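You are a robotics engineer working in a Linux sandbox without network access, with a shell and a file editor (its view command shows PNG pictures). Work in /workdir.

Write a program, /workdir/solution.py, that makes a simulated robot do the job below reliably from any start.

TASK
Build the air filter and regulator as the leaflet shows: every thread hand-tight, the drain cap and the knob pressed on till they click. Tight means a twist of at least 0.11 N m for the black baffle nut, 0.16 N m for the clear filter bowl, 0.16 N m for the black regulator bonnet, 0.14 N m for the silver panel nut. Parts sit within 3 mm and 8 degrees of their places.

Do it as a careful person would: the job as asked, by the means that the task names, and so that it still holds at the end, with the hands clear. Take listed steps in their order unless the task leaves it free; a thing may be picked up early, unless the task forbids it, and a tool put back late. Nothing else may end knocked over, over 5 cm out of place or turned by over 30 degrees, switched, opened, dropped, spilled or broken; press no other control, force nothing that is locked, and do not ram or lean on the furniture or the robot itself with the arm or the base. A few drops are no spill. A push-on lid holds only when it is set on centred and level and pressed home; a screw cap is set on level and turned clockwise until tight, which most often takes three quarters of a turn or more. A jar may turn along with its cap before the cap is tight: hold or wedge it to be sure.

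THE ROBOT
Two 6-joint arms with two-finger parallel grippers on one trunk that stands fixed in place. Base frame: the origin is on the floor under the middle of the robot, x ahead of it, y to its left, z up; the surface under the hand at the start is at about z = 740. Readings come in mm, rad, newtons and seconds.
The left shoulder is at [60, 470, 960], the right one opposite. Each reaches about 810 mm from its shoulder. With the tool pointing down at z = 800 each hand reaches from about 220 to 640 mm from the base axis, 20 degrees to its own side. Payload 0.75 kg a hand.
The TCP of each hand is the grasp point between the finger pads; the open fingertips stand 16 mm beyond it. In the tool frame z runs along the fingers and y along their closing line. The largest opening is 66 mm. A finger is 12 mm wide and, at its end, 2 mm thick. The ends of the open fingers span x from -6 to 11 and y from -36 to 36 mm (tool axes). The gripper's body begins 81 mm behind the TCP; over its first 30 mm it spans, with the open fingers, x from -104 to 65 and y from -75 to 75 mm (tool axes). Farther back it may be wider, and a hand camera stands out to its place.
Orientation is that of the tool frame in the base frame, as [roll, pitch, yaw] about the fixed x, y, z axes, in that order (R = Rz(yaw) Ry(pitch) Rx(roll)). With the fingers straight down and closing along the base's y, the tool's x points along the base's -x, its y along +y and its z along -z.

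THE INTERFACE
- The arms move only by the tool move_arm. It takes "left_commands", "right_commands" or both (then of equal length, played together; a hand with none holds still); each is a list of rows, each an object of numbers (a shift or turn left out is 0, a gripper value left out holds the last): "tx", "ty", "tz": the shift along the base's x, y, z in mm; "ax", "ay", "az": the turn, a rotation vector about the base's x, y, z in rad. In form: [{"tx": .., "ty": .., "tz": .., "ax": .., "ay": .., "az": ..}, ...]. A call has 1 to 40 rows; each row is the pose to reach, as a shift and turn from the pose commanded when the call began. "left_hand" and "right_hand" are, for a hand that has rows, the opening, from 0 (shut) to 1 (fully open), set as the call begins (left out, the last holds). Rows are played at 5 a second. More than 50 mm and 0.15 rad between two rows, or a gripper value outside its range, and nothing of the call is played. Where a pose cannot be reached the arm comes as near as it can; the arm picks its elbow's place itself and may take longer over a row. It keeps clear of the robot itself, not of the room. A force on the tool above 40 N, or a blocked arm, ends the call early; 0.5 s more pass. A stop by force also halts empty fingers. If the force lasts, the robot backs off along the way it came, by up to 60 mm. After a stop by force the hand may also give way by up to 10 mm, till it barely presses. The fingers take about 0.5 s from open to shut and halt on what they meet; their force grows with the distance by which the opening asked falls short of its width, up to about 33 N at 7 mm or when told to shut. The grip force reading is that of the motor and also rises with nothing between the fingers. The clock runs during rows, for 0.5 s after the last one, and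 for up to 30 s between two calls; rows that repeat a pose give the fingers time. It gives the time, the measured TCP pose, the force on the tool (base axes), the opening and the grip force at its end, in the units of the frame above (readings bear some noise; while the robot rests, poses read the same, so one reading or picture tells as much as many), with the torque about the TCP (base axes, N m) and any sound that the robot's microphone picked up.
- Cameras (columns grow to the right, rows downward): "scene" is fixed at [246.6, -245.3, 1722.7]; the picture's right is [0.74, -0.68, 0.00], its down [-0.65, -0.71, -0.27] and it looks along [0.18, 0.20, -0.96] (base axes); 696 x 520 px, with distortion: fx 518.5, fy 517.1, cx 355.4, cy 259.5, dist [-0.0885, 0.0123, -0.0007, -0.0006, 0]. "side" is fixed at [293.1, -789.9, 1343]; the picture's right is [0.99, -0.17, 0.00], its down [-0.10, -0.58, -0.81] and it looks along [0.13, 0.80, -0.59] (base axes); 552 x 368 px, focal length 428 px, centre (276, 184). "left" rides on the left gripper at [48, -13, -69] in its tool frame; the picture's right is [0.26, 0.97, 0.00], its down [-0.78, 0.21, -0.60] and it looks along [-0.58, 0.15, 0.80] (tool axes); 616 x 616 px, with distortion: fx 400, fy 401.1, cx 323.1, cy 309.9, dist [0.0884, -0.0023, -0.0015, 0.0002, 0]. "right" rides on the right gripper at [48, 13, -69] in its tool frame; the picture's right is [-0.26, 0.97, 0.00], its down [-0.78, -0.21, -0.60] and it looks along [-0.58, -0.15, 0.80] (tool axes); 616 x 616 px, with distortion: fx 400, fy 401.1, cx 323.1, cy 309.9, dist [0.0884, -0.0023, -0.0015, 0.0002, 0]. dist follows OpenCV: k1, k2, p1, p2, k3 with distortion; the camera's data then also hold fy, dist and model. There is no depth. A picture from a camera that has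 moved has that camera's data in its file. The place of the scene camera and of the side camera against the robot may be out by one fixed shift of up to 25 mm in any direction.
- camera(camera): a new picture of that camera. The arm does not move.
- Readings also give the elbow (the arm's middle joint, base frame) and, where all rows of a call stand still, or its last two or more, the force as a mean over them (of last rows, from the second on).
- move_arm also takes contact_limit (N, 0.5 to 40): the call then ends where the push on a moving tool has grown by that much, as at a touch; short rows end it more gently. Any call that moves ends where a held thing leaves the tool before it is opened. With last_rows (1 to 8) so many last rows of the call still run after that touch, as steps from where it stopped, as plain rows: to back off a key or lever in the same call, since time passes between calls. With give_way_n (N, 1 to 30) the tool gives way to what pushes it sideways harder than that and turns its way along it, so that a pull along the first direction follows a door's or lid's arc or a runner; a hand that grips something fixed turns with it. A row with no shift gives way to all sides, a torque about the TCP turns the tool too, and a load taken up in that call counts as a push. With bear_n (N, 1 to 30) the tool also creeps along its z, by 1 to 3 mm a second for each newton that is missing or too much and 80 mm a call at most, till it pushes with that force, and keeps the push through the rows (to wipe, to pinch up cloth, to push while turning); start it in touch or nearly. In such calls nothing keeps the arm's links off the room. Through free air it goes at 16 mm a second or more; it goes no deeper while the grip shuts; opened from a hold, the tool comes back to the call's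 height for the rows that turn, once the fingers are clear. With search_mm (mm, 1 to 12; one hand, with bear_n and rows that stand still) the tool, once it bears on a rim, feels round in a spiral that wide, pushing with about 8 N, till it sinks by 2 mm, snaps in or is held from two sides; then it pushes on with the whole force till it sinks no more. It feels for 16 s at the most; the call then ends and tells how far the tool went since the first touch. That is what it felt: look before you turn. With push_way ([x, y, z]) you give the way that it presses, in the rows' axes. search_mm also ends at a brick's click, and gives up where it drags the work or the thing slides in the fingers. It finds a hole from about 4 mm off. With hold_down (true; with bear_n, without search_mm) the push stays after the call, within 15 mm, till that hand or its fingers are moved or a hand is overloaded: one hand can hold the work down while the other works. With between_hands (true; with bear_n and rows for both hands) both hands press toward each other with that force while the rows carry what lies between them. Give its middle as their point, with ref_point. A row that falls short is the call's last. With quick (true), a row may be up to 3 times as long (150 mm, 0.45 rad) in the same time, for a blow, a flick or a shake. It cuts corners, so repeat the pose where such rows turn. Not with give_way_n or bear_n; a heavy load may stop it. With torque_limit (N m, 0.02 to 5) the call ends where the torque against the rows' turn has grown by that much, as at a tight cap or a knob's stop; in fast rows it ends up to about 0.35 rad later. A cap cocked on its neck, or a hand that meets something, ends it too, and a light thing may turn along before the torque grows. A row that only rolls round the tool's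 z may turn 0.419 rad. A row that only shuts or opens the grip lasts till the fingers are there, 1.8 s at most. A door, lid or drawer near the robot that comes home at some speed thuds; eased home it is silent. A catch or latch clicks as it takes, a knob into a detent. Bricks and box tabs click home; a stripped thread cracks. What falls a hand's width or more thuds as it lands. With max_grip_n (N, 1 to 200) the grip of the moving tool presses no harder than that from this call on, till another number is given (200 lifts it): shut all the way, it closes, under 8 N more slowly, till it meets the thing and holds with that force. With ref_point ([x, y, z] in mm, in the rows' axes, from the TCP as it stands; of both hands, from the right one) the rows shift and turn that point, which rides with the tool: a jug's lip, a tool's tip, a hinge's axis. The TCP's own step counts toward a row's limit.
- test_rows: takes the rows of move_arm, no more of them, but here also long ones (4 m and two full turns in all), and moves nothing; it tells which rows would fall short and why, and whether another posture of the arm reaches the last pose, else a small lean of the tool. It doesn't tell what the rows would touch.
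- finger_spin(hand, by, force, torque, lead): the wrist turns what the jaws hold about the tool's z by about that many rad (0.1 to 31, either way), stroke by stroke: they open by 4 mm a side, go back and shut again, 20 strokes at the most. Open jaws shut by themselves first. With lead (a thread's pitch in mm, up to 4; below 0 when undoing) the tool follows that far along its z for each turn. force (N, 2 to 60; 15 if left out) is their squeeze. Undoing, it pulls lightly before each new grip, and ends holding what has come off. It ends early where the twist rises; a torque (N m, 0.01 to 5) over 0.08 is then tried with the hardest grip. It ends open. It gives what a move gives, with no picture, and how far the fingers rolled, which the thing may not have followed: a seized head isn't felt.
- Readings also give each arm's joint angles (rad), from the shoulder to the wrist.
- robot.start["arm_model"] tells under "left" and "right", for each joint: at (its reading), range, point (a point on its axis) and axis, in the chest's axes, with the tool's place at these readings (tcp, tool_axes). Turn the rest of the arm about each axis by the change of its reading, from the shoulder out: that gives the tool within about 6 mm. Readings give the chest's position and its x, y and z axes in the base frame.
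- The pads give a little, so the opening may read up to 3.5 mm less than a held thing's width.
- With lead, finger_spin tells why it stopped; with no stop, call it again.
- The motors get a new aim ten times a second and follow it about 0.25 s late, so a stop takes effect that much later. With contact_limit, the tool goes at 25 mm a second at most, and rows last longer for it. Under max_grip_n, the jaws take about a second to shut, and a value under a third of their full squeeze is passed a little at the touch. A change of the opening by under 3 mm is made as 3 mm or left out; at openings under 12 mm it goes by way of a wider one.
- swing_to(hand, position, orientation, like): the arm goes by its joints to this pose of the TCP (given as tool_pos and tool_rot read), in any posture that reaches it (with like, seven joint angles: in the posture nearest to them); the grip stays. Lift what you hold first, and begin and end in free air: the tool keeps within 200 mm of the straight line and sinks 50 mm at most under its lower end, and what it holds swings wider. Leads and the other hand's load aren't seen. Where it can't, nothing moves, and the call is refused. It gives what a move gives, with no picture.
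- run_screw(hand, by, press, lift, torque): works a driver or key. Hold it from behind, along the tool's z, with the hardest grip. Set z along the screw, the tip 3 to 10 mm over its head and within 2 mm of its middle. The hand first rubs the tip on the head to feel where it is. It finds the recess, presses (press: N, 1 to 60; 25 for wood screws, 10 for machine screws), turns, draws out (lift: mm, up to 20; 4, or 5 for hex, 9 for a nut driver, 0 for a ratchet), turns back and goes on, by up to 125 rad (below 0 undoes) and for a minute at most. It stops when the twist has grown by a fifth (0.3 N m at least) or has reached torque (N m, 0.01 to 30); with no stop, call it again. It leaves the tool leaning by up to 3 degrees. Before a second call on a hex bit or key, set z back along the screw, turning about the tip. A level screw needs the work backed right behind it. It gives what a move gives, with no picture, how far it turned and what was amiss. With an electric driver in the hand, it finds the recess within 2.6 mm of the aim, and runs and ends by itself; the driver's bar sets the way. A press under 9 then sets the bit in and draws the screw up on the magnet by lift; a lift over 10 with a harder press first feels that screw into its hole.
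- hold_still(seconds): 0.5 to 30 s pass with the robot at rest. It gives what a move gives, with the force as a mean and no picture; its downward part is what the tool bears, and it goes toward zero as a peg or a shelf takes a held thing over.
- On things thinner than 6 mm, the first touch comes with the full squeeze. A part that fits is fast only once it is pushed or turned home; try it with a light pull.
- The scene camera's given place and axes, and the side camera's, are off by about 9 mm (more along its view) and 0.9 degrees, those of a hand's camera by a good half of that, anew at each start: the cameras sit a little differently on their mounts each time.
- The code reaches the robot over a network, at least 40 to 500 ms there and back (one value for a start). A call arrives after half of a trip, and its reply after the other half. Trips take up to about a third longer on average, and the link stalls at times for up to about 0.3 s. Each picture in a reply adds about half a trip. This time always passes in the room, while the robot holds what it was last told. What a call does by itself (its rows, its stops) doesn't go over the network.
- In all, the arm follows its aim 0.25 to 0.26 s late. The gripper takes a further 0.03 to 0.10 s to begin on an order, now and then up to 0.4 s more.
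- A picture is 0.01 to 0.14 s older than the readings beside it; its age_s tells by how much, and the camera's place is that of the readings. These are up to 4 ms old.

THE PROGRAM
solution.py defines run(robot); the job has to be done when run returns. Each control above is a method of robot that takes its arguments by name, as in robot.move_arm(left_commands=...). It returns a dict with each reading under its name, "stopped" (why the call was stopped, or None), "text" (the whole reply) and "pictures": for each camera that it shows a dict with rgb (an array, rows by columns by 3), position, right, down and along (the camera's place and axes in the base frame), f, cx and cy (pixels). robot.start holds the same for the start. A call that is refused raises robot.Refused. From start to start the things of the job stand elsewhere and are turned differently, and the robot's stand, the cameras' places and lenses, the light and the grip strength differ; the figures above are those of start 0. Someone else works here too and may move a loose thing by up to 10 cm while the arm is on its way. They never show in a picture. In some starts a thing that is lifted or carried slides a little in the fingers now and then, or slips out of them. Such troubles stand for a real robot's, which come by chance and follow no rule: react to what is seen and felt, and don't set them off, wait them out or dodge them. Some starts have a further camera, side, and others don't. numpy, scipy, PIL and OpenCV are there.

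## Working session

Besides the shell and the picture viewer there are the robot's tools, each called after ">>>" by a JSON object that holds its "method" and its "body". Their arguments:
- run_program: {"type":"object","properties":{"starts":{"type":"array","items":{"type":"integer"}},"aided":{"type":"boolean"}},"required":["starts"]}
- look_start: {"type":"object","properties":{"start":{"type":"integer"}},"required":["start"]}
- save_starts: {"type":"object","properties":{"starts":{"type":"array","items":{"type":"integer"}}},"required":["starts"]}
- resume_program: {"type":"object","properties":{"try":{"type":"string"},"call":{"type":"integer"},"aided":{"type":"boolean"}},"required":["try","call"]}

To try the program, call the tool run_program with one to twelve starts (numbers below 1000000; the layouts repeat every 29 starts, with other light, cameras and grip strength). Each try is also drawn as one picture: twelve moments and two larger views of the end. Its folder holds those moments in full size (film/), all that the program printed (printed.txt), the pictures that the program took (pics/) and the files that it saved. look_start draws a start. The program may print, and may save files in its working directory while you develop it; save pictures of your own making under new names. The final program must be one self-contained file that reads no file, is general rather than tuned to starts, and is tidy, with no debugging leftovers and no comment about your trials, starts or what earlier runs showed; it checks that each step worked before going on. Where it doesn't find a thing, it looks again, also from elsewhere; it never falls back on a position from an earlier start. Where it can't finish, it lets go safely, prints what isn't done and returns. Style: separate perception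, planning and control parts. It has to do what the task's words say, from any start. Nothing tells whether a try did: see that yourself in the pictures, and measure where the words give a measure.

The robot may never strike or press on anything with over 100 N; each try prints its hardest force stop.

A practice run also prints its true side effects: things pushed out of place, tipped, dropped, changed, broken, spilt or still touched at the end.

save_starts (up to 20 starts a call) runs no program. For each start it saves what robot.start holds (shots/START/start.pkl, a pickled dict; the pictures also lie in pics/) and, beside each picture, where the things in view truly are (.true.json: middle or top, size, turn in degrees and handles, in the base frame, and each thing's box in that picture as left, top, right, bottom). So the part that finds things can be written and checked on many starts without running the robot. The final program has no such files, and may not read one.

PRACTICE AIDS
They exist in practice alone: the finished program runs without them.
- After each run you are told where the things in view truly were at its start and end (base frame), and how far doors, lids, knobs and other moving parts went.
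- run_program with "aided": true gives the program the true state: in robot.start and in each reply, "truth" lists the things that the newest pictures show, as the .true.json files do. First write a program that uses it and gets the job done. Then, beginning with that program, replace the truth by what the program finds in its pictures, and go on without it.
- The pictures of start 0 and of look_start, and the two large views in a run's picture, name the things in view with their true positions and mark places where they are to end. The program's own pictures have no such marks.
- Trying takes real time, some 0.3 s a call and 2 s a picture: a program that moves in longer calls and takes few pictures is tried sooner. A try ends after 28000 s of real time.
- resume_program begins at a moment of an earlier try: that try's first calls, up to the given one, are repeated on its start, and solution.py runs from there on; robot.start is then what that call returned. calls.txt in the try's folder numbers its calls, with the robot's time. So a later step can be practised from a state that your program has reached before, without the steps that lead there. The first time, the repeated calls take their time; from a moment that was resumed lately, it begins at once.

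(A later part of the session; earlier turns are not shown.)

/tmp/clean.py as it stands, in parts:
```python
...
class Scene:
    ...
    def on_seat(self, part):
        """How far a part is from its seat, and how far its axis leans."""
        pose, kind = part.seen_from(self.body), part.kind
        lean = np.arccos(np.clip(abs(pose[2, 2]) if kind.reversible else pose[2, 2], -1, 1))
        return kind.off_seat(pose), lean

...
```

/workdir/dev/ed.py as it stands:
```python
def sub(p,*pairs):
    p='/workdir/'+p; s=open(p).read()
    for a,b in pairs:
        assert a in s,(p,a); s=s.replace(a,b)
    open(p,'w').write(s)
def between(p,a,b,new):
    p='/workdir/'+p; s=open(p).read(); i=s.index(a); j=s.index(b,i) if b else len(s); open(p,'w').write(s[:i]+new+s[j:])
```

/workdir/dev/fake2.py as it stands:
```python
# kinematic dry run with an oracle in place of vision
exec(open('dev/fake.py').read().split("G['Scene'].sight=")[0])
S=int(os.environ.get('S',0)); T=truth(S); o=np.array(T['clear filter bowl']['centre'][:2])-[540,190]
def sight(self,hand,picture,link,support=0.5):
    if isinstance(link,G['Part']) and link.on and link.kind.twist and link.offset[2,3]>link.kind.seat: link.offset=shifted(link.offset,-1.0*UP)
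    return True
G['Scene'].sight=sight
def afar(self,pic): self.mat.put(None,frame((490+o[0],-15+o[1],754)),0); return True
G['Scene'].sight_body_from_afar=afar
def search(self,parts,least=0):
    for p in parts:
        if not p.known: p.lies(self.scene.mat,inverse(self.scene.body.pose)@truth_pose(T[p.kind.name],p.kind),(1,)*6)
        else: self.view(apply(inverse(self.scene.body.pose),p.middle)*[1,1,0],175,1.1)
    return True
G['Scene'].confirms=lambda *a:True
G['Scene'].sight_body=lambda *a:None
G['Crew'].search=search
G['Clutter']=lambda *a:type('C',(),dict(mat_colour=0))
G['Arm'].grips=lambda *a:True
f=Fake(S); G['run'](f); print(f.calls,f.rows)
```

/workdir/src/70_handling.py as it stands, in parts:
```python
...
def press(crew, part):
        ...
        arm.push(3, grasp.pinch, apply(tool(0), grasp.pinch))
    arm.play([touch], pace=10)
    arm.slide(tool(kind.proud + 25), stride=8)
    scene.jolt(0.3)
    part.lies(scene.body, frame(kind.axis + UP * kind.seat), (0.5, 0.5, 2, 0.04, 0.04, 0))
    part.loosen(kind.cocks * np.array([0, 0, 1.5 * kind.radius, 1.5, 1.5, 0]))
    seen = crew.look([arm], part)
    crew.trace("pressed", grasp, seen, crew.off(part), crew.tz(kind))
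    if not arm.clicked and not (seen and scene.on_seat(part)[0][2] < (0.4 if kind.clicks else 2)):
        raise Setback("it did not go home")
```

```bash
cd /workdir && python3 - <<'EOF'
exec(open('dev/ed.py').read())
sub('src/70_handling.py',
("""    if not arm.clicked and not (seen and scene.on_seat(part)[0][2] < (0.4 if kind.clicks else 2)):
""","""    offset, lean = scene.on_seat(part)
    if not arm.clicked and not (seen and offset[2] < (0.4 if kind.clicks else 2) and lean < 0.07):
"""))
EOF
python3 - /tmp/clean.py < strip.py && python3 - < dev/unused.py; S=2 python3 - < dev/fake2.py 2>&1 | tail -2; python3 - < strip.py; cp -r src src_049; grep -nE "open\(|pickle|truth|trace\(|start[0-9]|TODO" solution.py; tail -4 solution.py
```

```text
2577 lines; longest 120
unused local outline {'eye'}
never read {'_'}
calls 62 real 5 cpu 6 MB 188
41 344
2577 lines; longest 120


def run(robot):
    Job(robot).work()
```

```bash
cd /workdir && S=2 python3 - < dev/fake2.py 2>&1 | tail -2; diff /tmp/clean.py solution.py && echo clean
```

```text
All parts are home.
898 6021
clean
```

>>> {"method": "run_program", "body": {"starts": [105,106,107,108,109,110,111,112,113]}}

```text
start 105: the program ran to its end; ended at 2348 s after 1170 calls; force stops 0; side effects: none; picture: runs/049_start105/film.png
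truly, at the start (base frame, mm): red bowl seal middle [345.0, 70.0, 761.0], turned -90.0 degrees; white swirl vane middle [345.0, 150.0, 758.0], turned -90.0 degrees; bronze filter element middle [345.0, 225.0, 768.0], turned -90.0 degrees; black bowl guard middle [465.0, 225.0, 782.0], turned -90.0 degrees; small valve spring middle [312.0, -122.0, 763.0], turned 131.0 degrees; brass poppet middle [355.0, -212.0, 767.0], turned -176.0 degrees; white valve seat middle [345.0, -350.0, 763.0], turned -90.0 degrees; black diaphragm middle [477.0, 87.0, 759.0], turned -101.0 degrees; green main spring middle [382.0, -307.0, 768.0], turned -155.0 degrees; steel spring button middle [475.0, -341.0, 759.0], turned -96.0 degrees; black baffle nut middle [279.0, 128.0, 754.0], turned -109.0 degrees; clear filter bowl middle [540.0, 140.0, 800.0], turned -90.0 degrees; orange drain cap middle [430.0, 145.0, 759.0], turned -90.0 degrees; black regulator bonnet middle [573.0, -337.0, 778.0], turned 124.0 degrees; silver panel nut middle [556.0, -224.0, 757.0], turned 106.0 degrees; blue adjusting knob middle [585.0, -119.0, 767.0], turned 60.0 degrees
truly, at the end (base frame, mm): red bowl seal middle [488.0, -16.0, 804.0], turned -142.0 degrees; white swirl vane middle [488.0, -16.0, 822.0], turned -128.0 degrees; bronze filter element middle [488.0, -15.0, 844.0], turned -150.0 degrees; black bowl guard middle [488.0, -16.0, 832.0], turned -138.0 degrees; small valve spring middle [490.0, -112.0, 815.0], turned 117.0 degrees; brass poppet middle [490.0, -112.0, 832.0], turned 114.0 degrees; white valve seat middle [489.0, -112.0, 827.0], turned -68.0 degrees; black diaphragm middle [489.0, -112.0, 846.0], turned -168.0 degrees; green main spring middle [489.0, -111.0, 859.0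], turned -144.0 degrees; steel spring button middle [489.0, -112.0, 876.0], turned -75.0 degrees; black baffle nut middle [488.0, -16.0, 867.0], turned 1.0 degrees; clear filter bowl middle [488.0, -16.0, 855.0], turned -108.0 degrees; orange drain cap middle [488.0, -16.0, 901.0], turned -128.0 degrees; black regulator bonnet middle [490.0, -112.0, 847.0], turned -121.0 degrees; silver panel nut middle [490.0, -112.0, 856.0], turned 101.0 degrees; blue adjusting knob middle [490.0, -112.0, 880.0], turned 12.0 degrees
All parts are home.

start 106: the program ran to its end; ended at 2163 s after 1116 calls; force stops 0; side effects: none; picture: runs/049_start106/film.png
truly, at the start (base frame, mm): red bowl seal middle [345.0, 120.0, 761.0], turned -90.0 degrees; white swirl vane middle [345.0, 200.0, 758.0], turned -90.0 degrees; bronze filter element middle [345.0, 275.0, 768.0], turned -90.0 degrees; black bowl guard middle [465.0, 275.0, 782.0], turned -90.0 degrees; small valve spring middle [322.0, -79.0, 763.0], turned 85.0 degrees; brass poppet middle [381.0, -187.0, 767.0], turned -179.0 degrees; white valve seat middle [345.0, -300.0, 763.0], turned -90.0 degrees; black diaphragm middle [334.0, 53.0, 759.0], turned -149.0 degrees; green main spring middle [367.0, -252.0, 768.0], turned 129.0 degrees; steel spring button middle [299.0, -274.0, 759.0], turned 114.0 degrees; black baffle nut middle [329.0, -29.0, 759.0], turned -81.0 degrees; clear filter bowl middle [540.0, 190.0, 800.0], turned -90.0 degrees; orange drain cap middle [430.0, 195.0, 759.0], turned -90.0 degrees; black regulator bonnet middle [606.0, -5.0, 767.0], turned -14.0 degrees; silver panel nut middle [586.0, -226.0, 757.0], turned -58.0 degrees; blue adjusting knob middle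 [606.0, -131.0, 764.0], turned 55.0 degrees
truly, at the end (base frame, mm): red bowl seal middle [491.0, 34.0, 804.0], turned -110.0 degrees; white swirl vane middle [491.0, 34.0, 822.0], turned -129.0 degrees; bronze filter element middle [491.0, 34.0, 844.0], turned -150.0 degrees; black bowl guard middle [491.0, 34.0, 832.0], turned -121.0 degrees; white valve seat middle [490.0, -62.0, 827.0], turned -120.0 degrees; black diaphragm middle [489.0, -63.0, 846.0], turned -169.0 degrees; green main spring middle [490.0, -63.0, 859.0], turned 111.0 degrees; black baffle nut middle [490.0, 33.0, 867.0], turned -91.0 degrees; clear filter bowl middle [490.0, 33.0, 855.0], turned -149.0 degrees; orange drain cap middle [490.0, 33.0, 901.0], turned -130.0 degrees; black regulator bonnet middle [490.0, -63.0, 847.0], turned -64.0 degrees; silver panel nut middle [490.0, -63.0, 856.0], turned -46.0 degrees; blue adjusting knob middle [490.0, -63.0, 880.0], turned 111.0 degrees
All parts are home.

start 107: the program ran to its end; ended at 2226 s after 1262 calls; force stops 0; side effects: none; picture: runs/049_start107/film.png
truly, at the start (base frame, mm): red bowl seal middle [345.0, 70.0, 761.0], turned -90.0 degrees; white swirl vane middle [345.0, 150.0, 758.0], turned -90.0 degrees; bronze filter element middle [345.0, 225.0, 768.0], turned -90.0 degrees; black bowl guard middle [465.0, 225.0, 782.0], turned -90.0 degrees; small valve spring middle [387.0, -226.0, 763.0], turned 8.0 degrees; brass poppet middle [362.0, -222.0, 760.0], turned 48.0 degrees; white valve seat middle [345.0, -350.0, 763.0], turned -90.0 degrees; black diaphragm middle [582.0, 31.0, 759.0], turned 91.0 degrees; green main spring middle [607.0, -47.0, 756.0], turned -178.0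 degrees; steel spring button middle [283.0, -394.0, 747.0], turned -40.0 degrees; black baffle nut middle [321.0, -106.0, 759.0], turned 64.0 degrees; clear filter bowl middle [540.0, 140.0, 800.0], turned -90.0 degrees; orange drain cap middle [430.0, 145.0, 759.0], turned -90.0 degrees; black regulator bonnet middle [423.0, -308.0, 778.0], turned 46.0 degrees; silver panel nut middle [626.0, -327.0, 745.0], turned -163.0 degrees; blue adjusting knob middle [587.0, -193.0, 767.0], turned 151.0 degrees
truly, at the end (base frame, mm): red bowl seal middle [490.0, -16.0, 804.0], turned -82.0 degrees; white swirl vane middle [490.0, -16.0, 822.0], turned -129.0 degrees; bronze filter element middle [490.0, -16.0, 844.0], turned -152.0 degrees; black bowl guard middle [489.0, -16.0, 832.0], turned -142.0 degrees; small valve spring middle [490.0, -112.0, 815.0], turned 63.0 degrees; brass poppet middle [490.0, -112.0, 832.0], turned 134.0 degrees; white valve seat middle [490.0, -113.0, 827.0], turned -68.0 degrees; black diaphragm middle [490.0, -112.0, 846.0], turned 96.0 degrees; green main spring middle [490.0, -112.0, 859.0], turned 137.0 degrees; steel spring button middle [489.0, -112.0, 876.0], turned -28.0 degrees; black baffle nut middle [490.0, -16.0, 867.0], turned 65.0 degrees; clear filter bowl middle [490.0, -16.0, 855.0], turned -108.0 degrees; orange drain cap middle [490.0, -16.0, 901.0], turned -140.0 degrees; black regulator bonnet middle [490.0, -112.0, 847.0], turned -142.0 degrees; silver panel nut middle [490.0, -112.0, 856.0], turned -125.0 degrees; blue adjusting knob middle [490.0, -112.0, 880.0], turned 151.0 degrees
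Setback, brass poppet: stopped in row 7 (right hand): the held thing left the tool; the commanded pose is now the measured one
Setback, black baffle nut: it is not where it was
Setback, black regulator bonnet: stopped in row 5 (right hand): the held thing left the tool; the commanded pose is now the measured one
Setback, black bowl guard: stopped in row 6 (left hand): the held thing left the tool; the commanded pose is now the measured one
All parts are home.

start 108: the program ran to its end; ended at 2250 s after 1317 calls; force stops 0; side effects: none; picture: runs/049_start108/film.png
truly, at the start (base frame, mm): red bowl seal middle [395.0, 120.0, 761.0], turned -90.0 degrees; white swirl vane middle [395.0, 200.0, 758.0], turned -90.0 degrees; bronze filter element middle [395.0, 275.0, 768.0], turned -90.0 degrees; black bowl guard middle [515.0, 275.0, 782.0], turned -90.0 degrees; small valve spring middle [468.0, -171.0, 763.0], turned 145.0 degrees; brass poppet middle [426.0, -211.0, 767.0], turned 115.0 degrees; white valve seat middle [395.0, -300.0, 763.0], turned -90.0 degrees; black diaphragm middle [349.0, -18.0, 759.0], turned -89.0 degrees; green main spring middle [431.0, -380.0, 751.0], turned 0.0 degrees; steel spring button middle [474.0, -279.0, 759.0], turned 105.0 degrees; black baffle nut middle [519.0, 138.0, 759.0], turned 5.0 degrees; clear filter bowl middle [590.0, 190.0, 800.0], turned -90.0 degrees; orange drain cap middle [480.0, 195.0, 759.0], turned -90.0 degrees; black regulator bonnet middle [554.0, -312.0, 778.0], turned -93.0 degrees; silver panel nut middle [568.0, -179.0, 757.0], turned 138.0 degrees; blue adjusting knob middle [681.0, -198.0, 755.0], turned -109.0 degrees
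truly, at the end (base frame, mm): red bowl seal middle [541.0, 33.0, 805.0], turned -53.0 degrees; white swirl vane middle [540.0, 34.0, 822.0], turned -49.0 degrees; bronze filter element middle [541.0, 33.0, 844.0], turned -50.0 degrees; black bowl guard middle [540.0, 34.0, 832.0], turned -79.0 degrees; small valve spring middle [540.0, -63.0, 815.0], turned 156.0 degrees; brass poppet middle [540.0, -62.0, 832.0], turned -74.0 degrees; white valve seat middle [540.0, -62.0, 827.0], turned -30.0 degrees; black diaphragm middle [540.0, -62.0, 846.0], turned -102.0 degrees; green main spring middle [540.0, -62.0, 859.0], turned 146.0 degrees; steel spring button middle [540.0, -62.0, 876.0], turned 153.0 degrees; black baffle nut middle [541.0, 33.0, 867.0], turned -34.0 degrees; clear filter bowl middle [541.0, 33.0, 855.0], turned -90.0 degrees; orange drain cap middle [541.0, 33.0, 901.0], turned -124.0 degrees; black regulator bonnet middle [540.0, -63.0, 847.0], turned -155.0 degrees; silver panel nut middle [540.0, -63.0, 856.0], turned 147.0 degrees; blue adjusting knob middle [540.0, -63.0, 880.0], turned -90.0 degrees
All parts are home.

start 109: the program ran to its end; ended at 1073 s after 564 calls; force stops 0; side effects: fr baffle is still touched; picture: runs/049_start109/film.png
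truly, at the start (base frame, mm): red bowl seal middle [345.0, 70.0, 761.0], turned -90.0 degrees; white swirl vane middle [345.0, 150.0, 758.0], turned -90.0 degrees; bronze filter element middle [345.0, 225.0, 768.0], turned -90.0 degrees; black bowl guard middle [465.0, 225.0, 782.0], turned -90.0 degrees; small valve spring middle [278.0, -193.0, 751.0], turned 175.0 degrees; brass poppet middle [352.0, -150.0, 767.0], turned 29.0 degrees; white valve seat middle [345.0, -350.0, 763.0], turned -90.0 degrees; black diaphragm middle [287.0, -78.0, 756.0], turned -17.0 degrees; green main spring middle [272.0, -397.0, 751.0], turned -79.0 degrees; steel spring button middle [529.0, -409.0, 747.0], turned -31.0 degrees; black baffle nut middle [605.0, -50.0, 755.0], turned 98.0 degrees; clear filter bowl middle [540.0, 140.0, 800.0], turned -90.0 degrees; orange drain cap middle [430.0, 145.0, 759.0], turned -90.0 degrees; black regulator bonnet middle [583.0, -337.0, 778.0], turned 158.0 degrees; silver panel nut middle [488.0, -311.0, 757.0], turned -99.0 degrees; blue adjusting knob middle [591.0, -132.0, 767.0], turned -12.0 degrees
truly, at the end (base frame, mm): red bowl seal middle [345.0, 70.0, 761.0], turned -90.0 degrees; white swirl vane middle [345.0, 150.0, 758.0], turned -90.0 degrees; bronze filter element middle [345.0, 225.0, 768.0], turned -90.0 degrees; black bowl guard middle [465.0, 225.0, 782.0], turned -90.0 degrees; small valve spring middle [278.0, -193.0, 751.0], turned 175.0 degrees; brass poppet middle [352.0, -150.0, 767.0], turned 29.0 degrees; white valve seat middle [345.0, -350.0, 763.0], turned -90.0 degrees; black diaphragm middle [287.0, -78.0, 756.0], turned -17.0 degrees; green main spring middle [272.0, -397.0, 751.0], turned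 -79.0 degrees; steel spring button middle [529.0, -409.0, 747.0], turned -31.0 degrees; black baffle nut middle [367.0, -24.0, 778.0], turned 53.0 degrees; clear filter bowl middle [540.0, 140.0, 800.0], turned -90.0 degrees; orange drain cap middle [430.0, 145.0, 759.0], turned -90.0 degrees; black regulator bonnet middle [585.0, -333.0, 778.0], turned 72.0 degrees; silver panel nut middle [488.0, -311.0, 757.0], turned -99.0 degrees; blue adjusting knob middle [591.0, -132.0, 767.0], turned -12.0 degrees
 short
Setback, clear filter bowl: the arm fell short
Setback, clear filter bowl: the arm fell short
Setback, clear filter bowl: the arm fell short
Setback, clear filter bowl: the arm fell short
Setback, clear filter bowl: the arm fell short
Setback, silver panel nut: the arm fell short
Setback, silver panel nut: the arm fell short
Setback, silver panel nut: the arm fell short
Setback, silver panel nut: the arm fell short
Setback, silver panel nut: the arm fell short
Setback, silver panel nut: the arm fell short
Setback, silver panel nut: the arm fell short
Setback, silver panel nut: the arm fell short
Setback, black bowl guard: the arm fell short
Setback, black bowl guard: the arm fell short
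Setback, black bowl guard: the arm fell short
Setback, black bowl guard: the arm fell short
Setback, black bowl guard: the arm fell short
Setback, black bowl guard: the arm fell short
Setback, black bowl guard: the arm fell short
Setback, black bowl guard: the arm fell short
Setback, blue adjusting knob: the arm fell short
Setback, blue adjusting knob: the arm fell short
Setback, blue adjusting knob: the arm fell short
Setback, blue adjusting knob: the arm fell short
Setback, blue adjusting knob: the arm fell short
Setback, blue adjusting knob: the arm fell short
Setback, blue adjusting knob: the arm fell short
Setback, blue adjusting knob: the arm fell short
Setback, orange drain cap: the arm fell short
Setback, orange drain cap: the arm fell short
Setback, orange drain cap: the arm fell short
Setback, orange drain cap: the arm fell short
Setback, orange drain cap: the arm fell short
Setback, orange drain cap: the arm fell short
Setback, orange drain cap: the arm fell short
Setback, orange drain cap: the arm fell short
Setback, small valve spring: the arm fell short
Setback, small valve spring: the arm fell short
Setback, small valve spring: the arm fell short
Setback, small valve spring: the arm fell short
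Setback, small valve spring: the arm fell short
Setback, small valve spring: the arm fell short
Setback, small valve spring: the arm fell short
Setback, small valve spring: the arm fell short
Stopped: gave up on: small valve spring
Stopped: the arm fell short
Not done: small valve spring, red bowl seal, brass poppet, white swirl vane, white valve seat, bronze filter element, black diaphragm, black baffle nut, green main spring, steel spring button, black regulator bonnet, clear filter bowl, silver panel nut, black bowl guard, blue adjusting knob, orange drain cap

start 110: the program ran to its end; ended at 2261 s after 1220 calls; force stops 0; side effects: none; picture: runs/049_start110/film.png
truly, at the start (base frame, mm): red bowl seal middle [345.0, 70.0, 761.0], turned -90.0 degrees; white swirl vane middle [345.0, 150.0, 758.0], turned -90.0 degrees; bronze filter element middle [345.0, 225.0, 768.0], turned -90.0 degrees; black bowl guard middle [465.0, 225.0, 782.0], turned -90.0 degrees; small valve spring middle [309.0, -272.0, 763.0], turned 24.0 degrees; brass poppet middle [327.0, -165.0, 767.0], turned 74.0 degrees; white valve seat middle [345.0, -350.0, 763.0], turned -90.0 degrees; black diaphragm middle [584.0, -372.0, 759.0], turned -120.0 degrees; green main spring middle [433.0, -251.0, 768.0], turned 160.0 degrees; steel spring button middle [314.0, -106.0, 759.0], turned -104.0 degrees; black baffle nut middle [603.0, -15.0, 756.0], turned -47.0 degrees; clear filter bowl middle [540.0, 140.0, 800.0], turned -90.0 degrees; orange drain cap middle [430.0, 145.0, 759.0], turned -90.0 degrees; black regulator bonnet middle [502.0, -396.0, 778.0], turned 117.0 degrees; silver panel nut middle [639.0, -82.0, 745.0], turned 92.0 degrees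; blue adjusting knob middle [630.0, -189.0, 755.0], turned -120.0 degrees
truly, at the end (base frame, mm): red bowl seal middle [490.0, -17.0, 804.0], turned -92.0 degrees; white swirl vane middle [491.0, -16.0, 822.0], turned -51.0 degrees; bronze filter element middle [491.0, -16.0, 844.0], turned -50.0 degrees; black bowl guard middle [490.0, -17.0, 832.0], turned -80.0 degrees; small valve spring middle [490.0, -112.0, 815.0], turned 31.0 degrees; brass poppet middle [491.0, -112.0, 832.0], turned 64.0 degrees; white valve seat middle [491.0, -112.0, 827.0], turned -71.0 degrees; black diaphragm middle [491.0, -112.0, 846.0], turned -102.0 degrees; green main spring middle [491.0, -113.0, 859.0], turned 142.0 degrees; steel spring button middle [491.0, -113.0, 876.0], turned -114.0 degrees; black baffle nut middle [491.0, -16.0, 867.0], turned -93.0 degrees; clear filter bowl middle [491.0, -16.0, 855.0], turned -106.0 degrees; orange drain cap middle [491.0, -16.0, 901.0], turned -60.0 degrees; black regulator bonnet middle [491.0, -112.0, 847.0], turned -107.0 degrees; silver panel nut middle [491.0, -112.0, 856.0], turned 103.0 degrees; blue adjusting knob middle [491.0, -112.0, 880.0], turned -90.0 degrees
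Setback, red bowl seal: it did not go home
Setback, red bowl seal: stopped in row 6 (left hand): the held thing left the tool; the commanded pose is now the measured one
All parts are home.

start 111: the program ran to its end; ended at 2386 s after 1141 calls; force stops 0; side effects: none; picture: runs/049_start111/film.png
truly, at the start (base frame, mm): red bowl seal middle [345.0, 70.0, 761.0], turned -90.0 degrees; white swirl vane middle [345.0, 150.0, 758.0], turned -90.0 degrees; bronze filter element middle [345.0, 225.0, 768.0], turned -90.0 degrees; black bowl guard middle [465.0, 225.0, 782.0], turned -90.0 degrees; small valve spring middle [321.0, -202.0, 763.0], turned 119.0 degrees; brass poppet middle [279.0, -219.0, 755.0], turned -139.0 degrees; white valve seat middle [345.0, -350.0, 763.0], turned -90.0 degrees; black diaphragm middle [411.0, -316.0, 759.0], turned 21.0 degrees; green main spring middle [328.0, -33.0, 768.0], turned 121.0 degrees; steel spring button middle [283.0, -322.0, 747.0], turned -177.0 degrees; black baffle nut middle [307.0, -86.0, 759.0], turned 171.0 degrees; clear filter bowl middle [540.0, 140.0, 800.0], turned -90.0 degrees; orange drain cap middle [430.0, 145.0, 759.0], turned -90.0 degrees; black regulator bonnet middle [574.0, -378.0, 778.0], turned 171.0 degrees; silver panel nut middle [604.0, -124.0, 754.0], turned 139.0 degrees; blue adjusting knob middle [629.0, -240.0, 755.0], turned -119.0 degrees
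truly, at the end (base frame, mm): red bowl seal middle [490.0, -16.0, 804.0], turned -102.0 degrees; white swirl vane middle [491.0, -15.0, 822.0], turned -130.0 degrees; bronze filter element middle [490.0, -16.0, 844.0], turned -155.0 degrees; black bowl guard middle [491.0, -16.0, 832.0], turned -127.0 degrees; small valve spring middle [491.0, -112.0, 815.0], turned 129.0 degrees; brass poppet middle [490.0, -112.0, 832.0], turned -99.0 degrees; white valve seat middle [490.0, -111.0, 827.0], turned -69.0 degrees; black diaphragm middle [490.0, -112.0, 846.0], turned 40.0 degrees; green main spring middle [491.0, -112.0, 859.0], turned 102.0 degrees; steel spring button middle [491.0, -112.0, 876.0], turned -137.0 degrees; black baffle nut middle [491.0, -16.0, 867.0], turned -171.0 degrees; clear filter bowl middle [491.0, -16.0, 855.0], turned -119.0 degrees; orange drain cap middle [491.0, -16.0, 901.0], turned -127.0 degrees; black regulator bonnet middle [491.0, -112.0, 847.0], turned -148.0 degrees; silver panel nut middle [491.0, -112.0, 856.0], turned 121.0 degrees; blue adjusting knob middle [491.0, -112.0, 880.0], turned -89.0 degrees
All parts are home.

start 112: the program ran to its end; ended at 2357 s after 1239 calls; force stops 0; side effects: none; picture: runs/049_start112/film.png
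truly, at the start (base frame, mm): red bowl seal middle [395.0, 120.0, 761.0], turned -90.0 degrees; white swirl vane middle [395.0, 200.0, 758.0], turned -90.0 degrees; bronze filter element middle [395.0, 275.0, 768.0], turned -90.0 degrees; black bowl guard middle [515.0, 275.0, 782.0], turned -90.0 degrees; small valve spring middle [402.0, -95.0, 763.0], turned -73.0 degrees; brass poppet middle [380.0, -193.0, 767.0], turned -156.0 degrees; white valve seat middle [395.0, -300.0, 763.0], turned -90.0 degrees; black diaphragm middle [490.0, -150.0, 759.0], turned -90.0 degrees; green main spring middle [453.0, 83.0, 768.0], turned 67.0 degrees; steel spring button middle [642.0, -293.0, 759.0], turned -116.0 degrees; black baffle nut middle [339.0, 206.0, 757.0], turned -2.0 degrees; clear filter bowl middle [590.0, 190.0, 800.0], turned -90.0 degrees; orange drain cap middle [480.0, 195.0, 759.0], turned -90.0 degrees; black regulator bonnet middle [537.0, -328.0, 778.0], turned -43.0 degrees; silver panel nut middle [674.0, -108.0, 745.0], turned 100.0 degrees; blue adjusting knob middle [628.0, -183.0, 767.0], turned 105.0 degrees
truly, at the end (base frame, mm): red bowl seal middle [540.0, 33.0, 805.0], turned -64.0 degrees; white swirl vane middle [540.0, 33.0, 822.0], turned -130.0 degrees; bronze filter element middle [541.0, 33.0, 844.0], turned -141.0 degrees; black bowl guard middle [541.0, 34.0, 832.0], turned -74.0 degrees; small valve spring middle [541.0, -63.0, 815.0], turned -93.0 degrees; brass poppet middle [540.0, -63.0, 832.0], turned 164.0 degrees; white valve seat middle [540.0, -63.0, 827.0], turned -120.0 degrees; black diaphragm middle [540.0, -62.0, 846.0], turned -90.0 degrees; green main spring middle [540.0, -62.0, 859.0], turned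 57.0 degrees; steel spring button middle [540.0, -62.0, 876.0], turned -71.0 degrees; black baffle nut middle [541.0, 33.0, 867.0], turned 125.0 degrees; clear filter bowl middle [541.0, 33.0, 855.0], turned -120.0 degrees; orange drain cap middle [541.0, 33.0, 901.0], turned -70.0 degrees; black regulator bonnet middle [541.0, -63.0, 847.0], turned -131.0 degrees; silver panel nut middle [541.0, -63.0, 856.0], turned 63.0 degrees; blue adjusting knob middle [541.0, -63.0, 880.0], turned 115.0 degrees
All parts are home.

start 113: the program ran to its end; ended at 2329 s after 1258 calls; force stops 0; side effects: none; picture: runs/049_start113/film.png
truly, at the start (base frame, mm): red bowl seal middle [345.0, 70.0, 761.0], turned -90.0 degrees; white swirl vane middle [345.0, 150.0, 758.0], turned -90.0 degrees; bronze filter element middle [345.0, 225.0, 768.0], turned -90.0 degrees; black bowl guard middle [465.0, 225.0, 782.0], turned -90.0 degrees; small valve spring middle [305.0, -233.0, 763.0], turned 19.0 degrees; brass poppet middle [341.0, -183.0, 767.0], turned 164.0 degrees; white valve seat middle [345.0, -350.0, 763.0], turned -90.0 degrees; black diaphragm middle [435.0, -247.0, 759.0], turned 74.0 degrees; green main spring middle [322.0, -49.0, 768.0], turned -15.0 degrees; steel spring button middle [303.0, -310.0, 759.0], turned -55.0 degrees; black baffle nut middle [309.0, -102.0, 759.0], turned 101.0 degrees; clear filter bowl middle [540.0, 140.0, 800.0], turned -90.0 degrees; orange drain cap middle [430.0, 145.0, 759.0], turned -90.0 degrees; black regulator bonnet middle [557.0, -394.0, 778.0], turned -35.0 degrees; silver panel nut middle [604.0, -88.0, 754.0], turned 49.0 degrees; blue adjusting knob middle [631.0, -203.0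, 755.0], turned -179.0 degrees
truly, at the end (base frame, mm): red bowl seal middle [489.0, -16.0, 804.0], turned -122.0 degrees; white swirl vane middle [489.0, -15.0, 822.0], turned -128.0 degrees; bronze filter element middle [490.0, -15.0, 844.0], turned -155.0 degrees; black bowl guard middle [489.0, -17.0, 832.0], turned -142.0 degrees; small valve spring middle [490.0, -112.0, 815.0], turned 18.0 degrees; white valve seat middle [489.0, -113.0, 827.0], turned -92.0 degrees; steel spring button middle [489.0, -112.0, 876.0], turned -64.0 degrees; black baffle nut middle [489.0, -16.0, 867.0], turned 45.0 degrees; clear filter bowl middle [489.0, -16.0, 855.0], turned -119.0 degrees; orange drain cap middle [489.0, -16.0, 901.0], turned -129.0 degrees; black regulator bonnet middle [490.0, -112.0, 847.0], turned -81.0 degrees; silver panel nut middle [490.0, -112.0, 856.0], turned 66.0 degrees; blue adjusting knob middle [490.0, -112.0, 880.0], turned -149.0 degrees; filter parts board middle [445.0, -65.0, 751.0], turned -90.0 degrees; filter regulator body middle [490.0, -64.0, 811.0], turned -89.0 degrees
Setback, black diaphragm: it is not where it was
Setback, black diaphragm: it does not show between the fingers
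All parts are home.
```

```bash
cd /workdir; uniq -c runs/049_start109/printed.txt | cut -c1-200; awk 'NR>=40 && NR<=130 {printf "%s:%.1f%s ", $1, $2, substr($4,1,1)}' runs/049_start109/calls.txt; echo; ls runs/049_start109/pics | tail -8; cat src/50_planning.py
```

```text
      8 Setback, black baffle nut: the arm fell short
      8 Setback, green main spring: the arm fell short
      8 Setback, steel spring button: the arm fell short
      8 Setback, black regulator bonnet: the arm fell short
      8 Setback, clear filter bowl: the arm fell short
      8 Setback, silver panel nut: the arm fell short
      8 Setback, black bowl guard: the arm fell short
      8 Setback, blue adjusting knob: the arm fell short
      8 Setback, orange drain cap: the arm fell short
      8 Setback, small valve spring: the arm fell short
      1 Stopped: gave up on: small valve spring
      1 Stopped: the arm fell short
      1 Not done: small valve spring, red bowl seal, brass poppet, white swirl vane, white valve seat, bronze filter element, black diaphragm, black baffle nut, green main spring, steel spring button,
40:129.9m 41:130.0c 42:143.3m 43:145.6m 44:145.7c 45:153.6m 46:153.8c 47:159.3m 48:159.4c 49:168.9m 50:169.0c 51:179.8m 52:180.0c 53:197.4m 54:197.5c 55:206.9m 56:207.1c 57:217.6m 58:218.8m 59:224.5m 60:224.7c 61:226.5m 62:226.7c 63:228.5m 64:228.7c 65:230.1m 66:231.6m 67:233.6m 68:235.7m 69:235.8c 70:243.3m 71:243.6c 72:246.1m 73:247.1m 74:249.2m 75:251.5m 76:252.4s 77:255.7m 78:255.8c 79:257.6m 80:259.7m 81:262.0m 82:262.9s 83:266.1m 84:266.3c 85:268.0m 86:270.0m 87:272.1m 88:273.0s 89:276.1m 90:276.2c 91:278.0m 92:280.1m 93:282.2m 94:283.1s 95:286.1m 96:286.3c 97:287.7m 98:289.8m 99:291.9m 100:292.8s 101:295.9m 102:296.0c 103:297.6m 104:299.7m 105:302.0m 106:302.9s 107:306.4m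 108:306.5c 109:308.1m 110:310.2m 111:312.3m 112:313.2s 113:316.3m 114:316.4c 115:317.9m 116:319.9m 117:322.0m 118:322.9s 119:326.0m 120:326.1c 121:327.8m 122:329.8m 123:332.1m 124:333.0s 125:336.4m 126:336.6c 127:338.2m 128:340.3m 129:342.5m 130:343.4s 
593_right.json
593_right.png
599_right.json
599_right.png
605_right.json
605_right.png
611_right.json
611_right.png


# =====================================================================================
# Planning: where the gripper has room, and how a part gets from where it is to its seat
# =====================================================================================

TILTS = np.radians(np.arange(-180, 180, 5))
SPINS = np.radians(np.arange(0, 360, 10))
PLAIN_MANNERS = np.array([(spin, 0, 0) for spin in SPINS])  # spin, further tilt and cant
ALL_MANNERS = np.radians(list(product(range(0, 360, 5), (0, 2.5), range(-36, 37, 12))))
ARMS_APART = 38.0


class Obstacles:
    """The room, the body and the known parts, as upright columns. Parts may be thought away, or built in."""

    def __init__(self, scene, without=(), built=()):
        things = [(ROOM_SHAPES, np.eye(4)), ([MAT] + STANDS + LEAFLET, scene.mat.pose),
                  (BODY_SHAPES + [STUD_ROOM], scene.body.pose)]
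        things += [(part.shapes, part.pose) for part in scene.parts if (part.known or part.on) and part not in without]
        things += [(part.shapes, scene.seat_of(part.kind)) for part in built]
        self.columns = np.array([column for shapes, pose in things for shape in shapes
                                 for column in shape.columns(pose)], np.float32)

    def distance(self, points):
        """How far each point is from the nearest column, up to 30 mm."""
        points, nearest = points.astype(np.float32), np.full(points.shape[:-1], 30, np.float32)
        middle = points.reshape(-1, 3).sum(0) / max(nearest.size, 1)
        spread = np.linalg.norm(points[..., :2] - middle[:2], axis=-1).max(initial=0)
        for column in self.columns[beside(self.columns, middle) < spread + 30]:
            low = points[..., 2] < column[6] + 30
            off, above = beside(column, points[low])[:, 0], points[low][:, 2] - column[6]
            nearest[low] = np.minimum(nearest[low], np.where(off > 0, np.hypot(off, np.maximum(above, 0)), above))
        return nearest


@lru_cache(maxsize=None)
def gripper_skin(hand, opening):
    """Points on the gripper, and how much room each wants."""
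    fingers = [shape.skin(9) for shape in finger_shapes(opening)]
    points = np.vstack(fingers + [shape.skin(14) for shape in GRIPPER_SHAPES[hand]])
    points = points[points[:, 2] > -150]
    return points, np.clip(0.06 * (17 - points[:, 2]), 0.2, 5)


def crowding(obstacles, grasps, tools):
    """The cost of having the gripper in each of these poses."""
    def room(points, tools):
        return obstacles.distance(points @ np.swapaxes(tools[:, :3, :3], 1, 2) + tools[:, None, :3, 3])

    points, wanted = gripper_skin(grasps.hand, round(grasps.opening))
    least = np.minimum(wanted - 1.5, grasps.hold.berth)
    cost, tips = np.full(len(tools), np.inf), points[:, 2] > 10
    hopeful = (room(points[::17], tools) > least[::17]).all(1)
    spare = room(points, tools[hopeful]) - wanted
    lack = np.where((spare > least - wanted).all(1), np.maximum(-spare.min(1), 0), np.inf)
    cost[hopeful] = 2 * np.exp(-spare[:, ~tips].min(1) / 4) + np.exp(-spare[:, tips].min(1) / 1.5) + 4 * lack
    return cost


@lru_cache(maxsize=None)
def arm_skins(hand):
    """Points on the forearm and on the open gripper, each in its own frame."""
    gripper = finger_shapes(FULL_OPENING) + GRIPPER_SHAPES[hand]
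    return FOREARM_SHAPE.skin(30), np.vstack([shape.skin(20) for shape in gripper])


def swept(hand, path):
    """Points on an arm in each of its postures along a path."""
    frames = list(accumulate(joint_steps(hand, np.atleast_2d(path)), np.matmul))
    links = zip((frames[3], frames[6]), arm_skins(hand))
    return np.vstack([apply(pose, skin) for poses, skin in links for pose in poses])


def arms_gap(hand, path, other_path):
    """How near the arms come to each other on their paths, up to 60 mm."""
    return min(KDTree(swept(OTHER[hand], other_path)).query(swept(hand, path), distance_upper_bound=60)[0].min(), 60)


def strain(angles):
    """The cost of an arm's posture: it is least sure when stretched, or with its wrist wound up."""
    elbow, forearm, wrist, roll = np.moveaxis(angles[..., 2:], -1, 0)
    cost = (6 * np.maximum(1.1 - elbow, 0) ** 2 + 100 * np.maximum(0.8 - elbow, 0) ** 2
            + 4 * np.maximum(0.5 - wrist, 0) ** 2 + 0.05 * (forearm ** 2 + roll ** 2)
            + 20 * np.maximum(np.abs(roll) - 2.6, 0) ** 2)
    return np.where(joint_room(angles) > 0, cost, np.inf)


@dataclass
class Grasp:
    """The tool leans from the part's axis by the tilt, toward the spin. With a cant, the closing
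    line is not square to the axis, and the part swings round as the fingers shut."""
    hand: str
    hold: Hold
    tilt: float
    spin: float
    cant: float = 0.0

    @property
    def opening(self):
        return min(self.hold.width + self.hold.room, FULL_OPENING)

    @property
    def pinch(self):
        """The point of the part's axis at the height of the hold, in the tool's frame."""
        across = TIP_MIDDLE + self.hold.across * np.sign(self.tilt + 0.01)
        return np.stack(np.broadcast_arrays(across, self.hold.aside, 17 - self.hold.depth), -1)

    @property
    def tool(self):
        """In the part's frame."""
        return (frame(UP * self.hold.height, about_z(self.spin))
                @ frame((0, -self.hold.aside, 0), about_x(self.cant) @ about_y(np.pi - self.tilt))
                @ frame(-self.pinch * [1, 0, 1]))


class Access:
    """How well a part in some pose can be taken or left: costs by hand, hold, tilt and manner."""

    def __init__(self, scene, obstacles, pose, holds, manners=PLAIN_MANNERS, lift=40.0, tilts=(-4, 4), shunned=()):
        self.holds, self.pose, self.manners = holds, pose, manners
        self.costs = np.full((len(HANDS), len(holds), len(TILTS), len(manners)), np.inf)
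        spin, nod, cant = np.broadcast_to(manners.T[:, None], (3, *self.costs.shape[2:]))
        tilt = TILTS[:, None] + nod
        for (i, hand), (j, hold) in product(enumerate(HANDS), enumerate(holds)):
            grasps = Grasp(hand, hold, tilt, spin, cant)
            tools = pose @ grasps.tool
            lean, slope = np.arccos(np.clip(-tools[..., 2, 2], -1, 1)), np.abs(tools[..., 2, 1])
            cost = lean ** 2 + 10 * slope ** 2 + 10 * cant ** 2 + hold.dislike
            for tool in shunned:
                cost += 3 * np.exp(-np.square((tools - tool) * [2, 2, 2, 0.05]).sum((-1, -2)))
            fit = ((lean < 1.1) & (slope < 0.6) & (tilt > tilts[0]) & (tilt < tilts[1])
                   & (np.abs(cant) * hold.width < 7) & (np.abs(tilt) >= hold.tilts[0]) & (np.abs(tilt) < hold.tilts[1]))
            for rise in (0, lift):
                cost[fit] += strain(scene.hands[hand].angles_for(shifted(tools[fit], rise * UP))) / 2
                fit &= np.isfinite(cost)
            self.costs[i, j][fit] = cost[fit] + crowding(obstacles, grasps, tools[fit])
        self.best = self.costs.min(-1)

    def grasp(self, index):
        hand, hold, tilt = index
        spin, nod, cant = self.manners[self.costs[index].argmin()]
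        return Grasp(HANDS[hand], self.holds[hold], TILTS[tilt] + nod, spin, cant)


def access_where_it_lies(scene, obstacles, part, pose):
    """In plain ways if they are easy, else in all ways, and if need be with a snug hold."""
    holds = part.kind.holds
    snug = [replace(hold, depth=1, room=5, dislike=hold.dislike + 1.5, berth=0) for hold in holds]
    tried = []
    for options in ((holds, PLAIN_MANNERS), (holds, ALL_MANNERS), (snug, ALL_MANNERS)):
        tried.append(Access(scene, obstacles, pose, *options, shunned=part.missed))
        if tried[-1].best.min() < 3.5:
            break
    return min(tried, key=lambda access: access.best.min())


def either_way(part):
    """A part's pose, and the reverse one too if it lies and is the same at both ends."""
    return [part.pose] + [part.pose @ part.kind.reversal] * int(part.kind.reversible and part.pose[2, 2] < 0.7)


class Carry:
    """The best way to take a part from one pose and leave it in another."""

    EFFORT = 1.5

    def __init__(self, source, goal, to_seat=False):
        costs = source.best + goal.best
        index = np.unravel_index(costs.argmin(), costs.shape)
        self.cost, self.to_seat = costs[index] + self.EFFORT, to_seat
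        self.source, self.take, self.goal, self.leave = source, source.grasp(index), goal, goal.grasp(index)


def free_places(scene, obstacles, kind, rotations, count):
    """Poses in which a part, turned in one of these ways, could rest at roomy spots of the mat."""
    grid = np.array(list(product(np.arange(-160, 50, 12), np.arange(-270, 310, 12), [0])))
    grid = apply(scene.mat.pose, grid[((grid > MAT.low + kind.reach) & (grid < MAT.high - kind.reach))[:, :2].all(1)])
    standing = obstacles.columns[obstacles.columns[:, 6] > MAT_TOP + 2]
    room = beside(standing, grid).min(1)
    for _ in range(count):
        spot = grid[room.argmax()].copy()
        room[np.linalg.norm(grid - spot, axis=1) < 70] = 0
        for rotation in rotations:
            pose = Rest(kind, rotation, MAT_TOP, ()).along(spot, -UP)
            if beside(standing, apply(pose, kind.shape.rings)).min() > 10:
                yield pose


def tilted_by(tilt):
    return about_z(np.arange(8) * np.pi / 4) @ about_y(tilt)


def on_its_side(kind):
    return tilted_by(min(kind.rests, key=lambda tilt: abs(tilt - np.pi / 2)))


def best_carry(scene, kind, sources, obstacles, to_seat):
    """The next carry on a part's way to its seat: there at once, or to stand or lie on the mat.
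    A flat part that is upside down may also be left aslant, from where it falls on its bottom."""
    access, least = partial(Access, scene, obstacles, holds=kind.holds), min(source.best.min() for source in sources)
    if np.isinf(least):
        return None
    seat = access(scene.seat_of(kind, kind.seat + kind.proud), lift=kind.entry - kind.seat + 15, tilts=(-0.3, 0.9))
    totals = {carry: carry.cost for carry in (Carry(source, seat, to_seat) for source in sources if to_seat)}
    onward = {seat: 0.0}
    aslant = tilted_by(0.7) if kind.radius > kind.height and sources[0].pose[2, 2] < -0.2 else []
    for rotations, count, enough in (([np.eye(3)], 5, 5), (aslant, 3, 5), (on_its_side(kind), 3, 7.5)):
        if min(totals.values(), default=np.inf) < least + enough:
            break
        stops = list(onward.items())
        for place in map(access, free_places(scene, obstacles, kind, rotations, count)):
            onward[place] = 3.5 if rotations is aslant else min(
                place.best.min() + 14, *(Carry(place, stop).cost + cost for stop, cost in stops))
            for source in sources:
                carry = Carry(source, place)
                totals[carry] = carry.cost + onward[place]
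    return min((carry for carry in totals if np.isfinite(carry.cost)), key=totals.get, default=None)


def plan_carry(scene, part, to_seat=True):
    obstacles = Obstacles(scene, [part])
    sources = [access_where_it_lies(scene, obstacles, part, pose) for pose in either_way(part)]
    return best_carry(scene, part.kind, sources, obstacles, to_seat)


def plan_clearing(scene, part):
    """A carry that takes a part from where the growing assembly would come to bar it, if it lies there."""
    before = scene.parts[:scene.parts.index(part)]
    now, then = Obstacles(scene, [part]), Obstacles(scene, [part, *before], before)
    later = min(Access(scene, then, pose, part.kind.holds).best.min() for pose in either_way(part))
    if later < 3.5:
        return None
    sources = [access_where_it_lies(scene, now, part, pose) for pose in either_way(part)]
    if min(source.best.min() for source in sources) > later - 0.5:
        return None
    return best_carry(scene, part.kind, sources, Obstacles(scene, [part], before), to_seat=False)


def hindrances(scene, part, carry):
    """The loose parts round one that is hard to take, nearest first, if it would be much easier without them."""
    cost = carry.source.best.min() if carry else np.inf
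    gaps = {other: np.linalg.norm(other.middle - part.middle) - other.kind.reach - part.kind.reach
            for other in scene.parts if other is not part and other.known and not other.on}
    near = sorted((other for other in gaps if gaps[other] < 80), key=gaps.get)
    if cost < 10 or not near:
        return []
    alone = access_where_it_lies(scene, Obstacles(scene, [part, *near]), part, part.pose)
    return near if alone.best.min() < cost - 5 else []


def plan_putting_down(scene, part, grasp):
    """How and where a part that is held with this grasp can be left on the mat, if it can be upright."""
    obstacles = Obstacles(scene, [part])
    index = HANDS.index(grasp.hand), 0, np.abs(TILTS - grasp.tilt).argmin()
    for rotations in ([np.eye(3)], on_its_side(part.kind), [about_y(np.pi)]):
        for pose in free_places(scene, obstacles, part.kind, rotations, 5):
            place = Access(scene, obstacles, pose, [grasp.hold], tilts=(grasp.tilt - 0.1, grasp.tilt + 0.1))
            if place.best[index] < 6 + grasp.hold.dislike:
                return place.grasp(index), pose
    raise Setback("there is no room to put it down")


def plan_stroke(scene, part):
    """The grasps, in clockwise order, of the widest easy stroke that turns a part on its thread."""
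    kind = part.kind
    holds = [Hold(hold.height - hold.depth, hold.width, 0, across=2)
             for hold in kind.holds if not hold.aside and not hold.tilts[0]]
    access = Access(scene, Obstacles(scene, [part]), scene.seat_of(kind), holds, lift=12, tilts=(-0.01, 0.9))
    worths = 4.5 - np.minimum(access.costs, 100)
    runs = [sum(np.roll(worths, back, -1) for back in range(count)) for count in range(4, 15)]
    extra, hand, hold, tilt, first = np.unravel_index(np.argmax(runs), np.shape(runs))
    if np.max(runs) < -50:
        raise Setback("there is no room to turn it")
    return [Grasp(HANDS[hand], holds[hold], TILTS[tilt], spin)
            for spin in SPINS[first] - np.arange(0, SPINS[extra + 3] + 0.02, 0.12)]


def plan_push(scene, part):
    """The grasp that presses a part down. Where it leans, a finger comes down on its higher side."""
    access = Access(scene, Obstacles(scene, [part]), scene.seat_of(part.kind), [part.kind.push],
                    lift=25, tilts=(0.15, 0.7))
    if np.isinf(access.best.min()):
        raise Setback("there is no room to press it")
    access.costs += 60 * (about_z(SPINS)[:, :, 0] @ part.seen_from(scene.body)[:3, 2]) ** 2
    return access.grasp(np.unravel_index(access.costs.argmin(), access.costs.shape)[:3])


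def cruise_height(scene, held):
    """The height of the tool at which it, and what it holds, pass over everything."""
    top = max([scene.body.pose[2, 3] + STUD_TOP] + [
        column[-1] for part in scene.parts if (part.known or part.on) and part is not held
        for column in part.kind.shape.columns(part.pose)])
    return top + 45 + (0 if held is None else np.linalg.norm(held.seen_from(held.parent)[:3, 3]))


def flight(model, goal, height):
    """Joint angles that take a tool straight up to the height, across, and straight down to the goal."""
    def climb(tool):
        rise = max(height - tool[2, 3], 0)
        return shifted(tool, np.outer(np.linspace(0, rise, int(rise / 25) + 2), UP))

    up, down = climb(model.tool.pose), climb(goal)[::-1]
    ends = model.angles_for(np.array([up[-1], down[0]]))
    across = model.truly_at(np.linspace(*ends, int(np.abs(ends[1] - ends[0]).max() / 0.12) + 2))
    across[:, 2, 3] = np.maximum(across[:, 2, 3], np.linspace(*across[[0, -1], 2, 3], len(across)))
    poses = np.concatenate([up, across, down])
    moves = np.r_[False, np.abs(np.diff(poses, axis=0)).max((1, 2)) > 0.02]
    return np.clip(model.angles_for(poses[moves] if moves.any() else poses[-1:]), *JOINT_RANGE)


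def flight_is_clear(scene, hand, goal):
    """Whether an empty hand gets to a goal without coming near the other arm, or nearer than it is."""
    model, other = scene.hands[hand], scene.hands[OTHER[hand]]
    gap = arms_gap(hand, flight(model, goal, cruise_height(scene, None)), other.angles)
    return gap > min(ARMS_APART, arms_gap(hand, model.angles, other.angles)) - 5


def heading_to(hand, point):
    return np.arctan2(*(point - SHOULDER[hand])[1::-1])


def plan_view(scene, hand, point, distance, elevation, aside=0.0, other_tools=()):
    """A tool pose from which its camera sees a point past the fingers, as near to the wish as may be.
    It keeps clear of the other arm, as that is now and with its tool in each of the given poses."""
    model, other, obstacles = scene.hands[hand], scene.hands[OTHER[hand]], Obstacles(scene)
    other_path = [other.angles] + [other.angles_for(tool) for tool in other_tools]
    far, tilt, spin = np.array(list(product(distance * np.array([1, 1.1, 1.2, 1.4, 1.7]),
                                            np.radians(range(-25, 66, 5)), np.radians(range(-70, 71, 10))))).T
    camera = model.camera.seen_from(model.tool)
    sight = camera[:3, :3] @ unit([0, -0.36, 1])
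    tools = frame(point, tool_axes(heading_to(hand, point) + spin, tilt)) @ frame(-camera[:3, 3] - np.outer(far, sight))
    angles, steepness = model.angles_for(tools), np.arcsin(-(tools[:, :3, :3] @ sight)[:, 2])
    cost = 0.3 * strain(angles) + 8 * (steepness - elevation) ** 2 + 2 * (spin - aside) ** 2 + 3 * (far / distance - 1)
    order = np.argsort(cost)
    points, _ = gripper_skin(hand, round(FULL_OPENING))
    for index in order[np.isfinite(cost[order])]:
        if (obstacles.distance(apply(tools[index], points)).min() > 22
                and arms_gap(hand, angles[index], other_path) > ARMS_APART
                and flight_is_clear(scene, hand, tools[index])):
            return tools[index]
    raise Setback("no camera can be brought to look there")


def search_spots():
    """Places in the mat's frame that cover where a part may lie."""
    low, high = WORK_AREA.low + [20, 120, 0], WORK_AREA.high - [40, 20, 0]
    spots = np.array(list(product(*np.linspace(low[:2], high[:2], 21).T, [0])))
    return spots[beside(GROUND[2:3], spots)[:, 0] > 5]


def next_spot(spots, last):
    """Where to look so as to see the most spots, above all those near where something last was."""
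    def nearness(points, span):
        return np.exp(-(np.linalg.norm(spots[:, None] - points, axis=2) / span) ** 4)

    worth = 1 + (100 * nearness(np.array(last), 120).max(1) if last else 0.002 * (spots[:, 1] + 450))
    return spots[(worth @ nearness(spots, 150)).argmax()]


def parking(hand):
    return frame(SHOULDER[hand] + [230, 90 * SENSE[hand], 60], tool_axes(0.35 * SENSE[hand], 0.2))


def way_in(scene, kind, height):
    """A part's pose at some height: over what guides it at first, and on the true axis in the end."""
    goal, guide = scene.seat_of(kind, height), scene.guide_of(kind)
    if guide is None:
        return goal
    aside = (apply(guide.pose, UP * guide.kind.height) - goal[:3, 3]) * [1, 1, 0]
    return shifted(goal, aside * np.clip((height - kind.seat) / (kind.entry - kind.seat - 3), 0, 1))


def next_try(catches):
    """How far aside a part's way in most likely is, after it has caught at these offsets."""
    grid = np.array(list(product(np.linspace(-4, 4, 33), repeat=2)))
    odds = np.exp(-np.square(grid).sum(1) / 4)
    for catch in catches:
        odds *= 1 - 0.9 * np.exp(-np.square(grid - catch).sum(1) / 2.5)
    return np.r_[grid[odds.argmax()], 0]


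def aligned(tool, part, goal):
    """Where a tool must be for a part, which now has this pose with it, to stand at the goal."""
    tool = swung(tool, part[:3, 3], turn_between(part[:3, 2], goal[:3, 2]))
    return shifted(tool, goal[:3, 3] - part[:3, 3])
```

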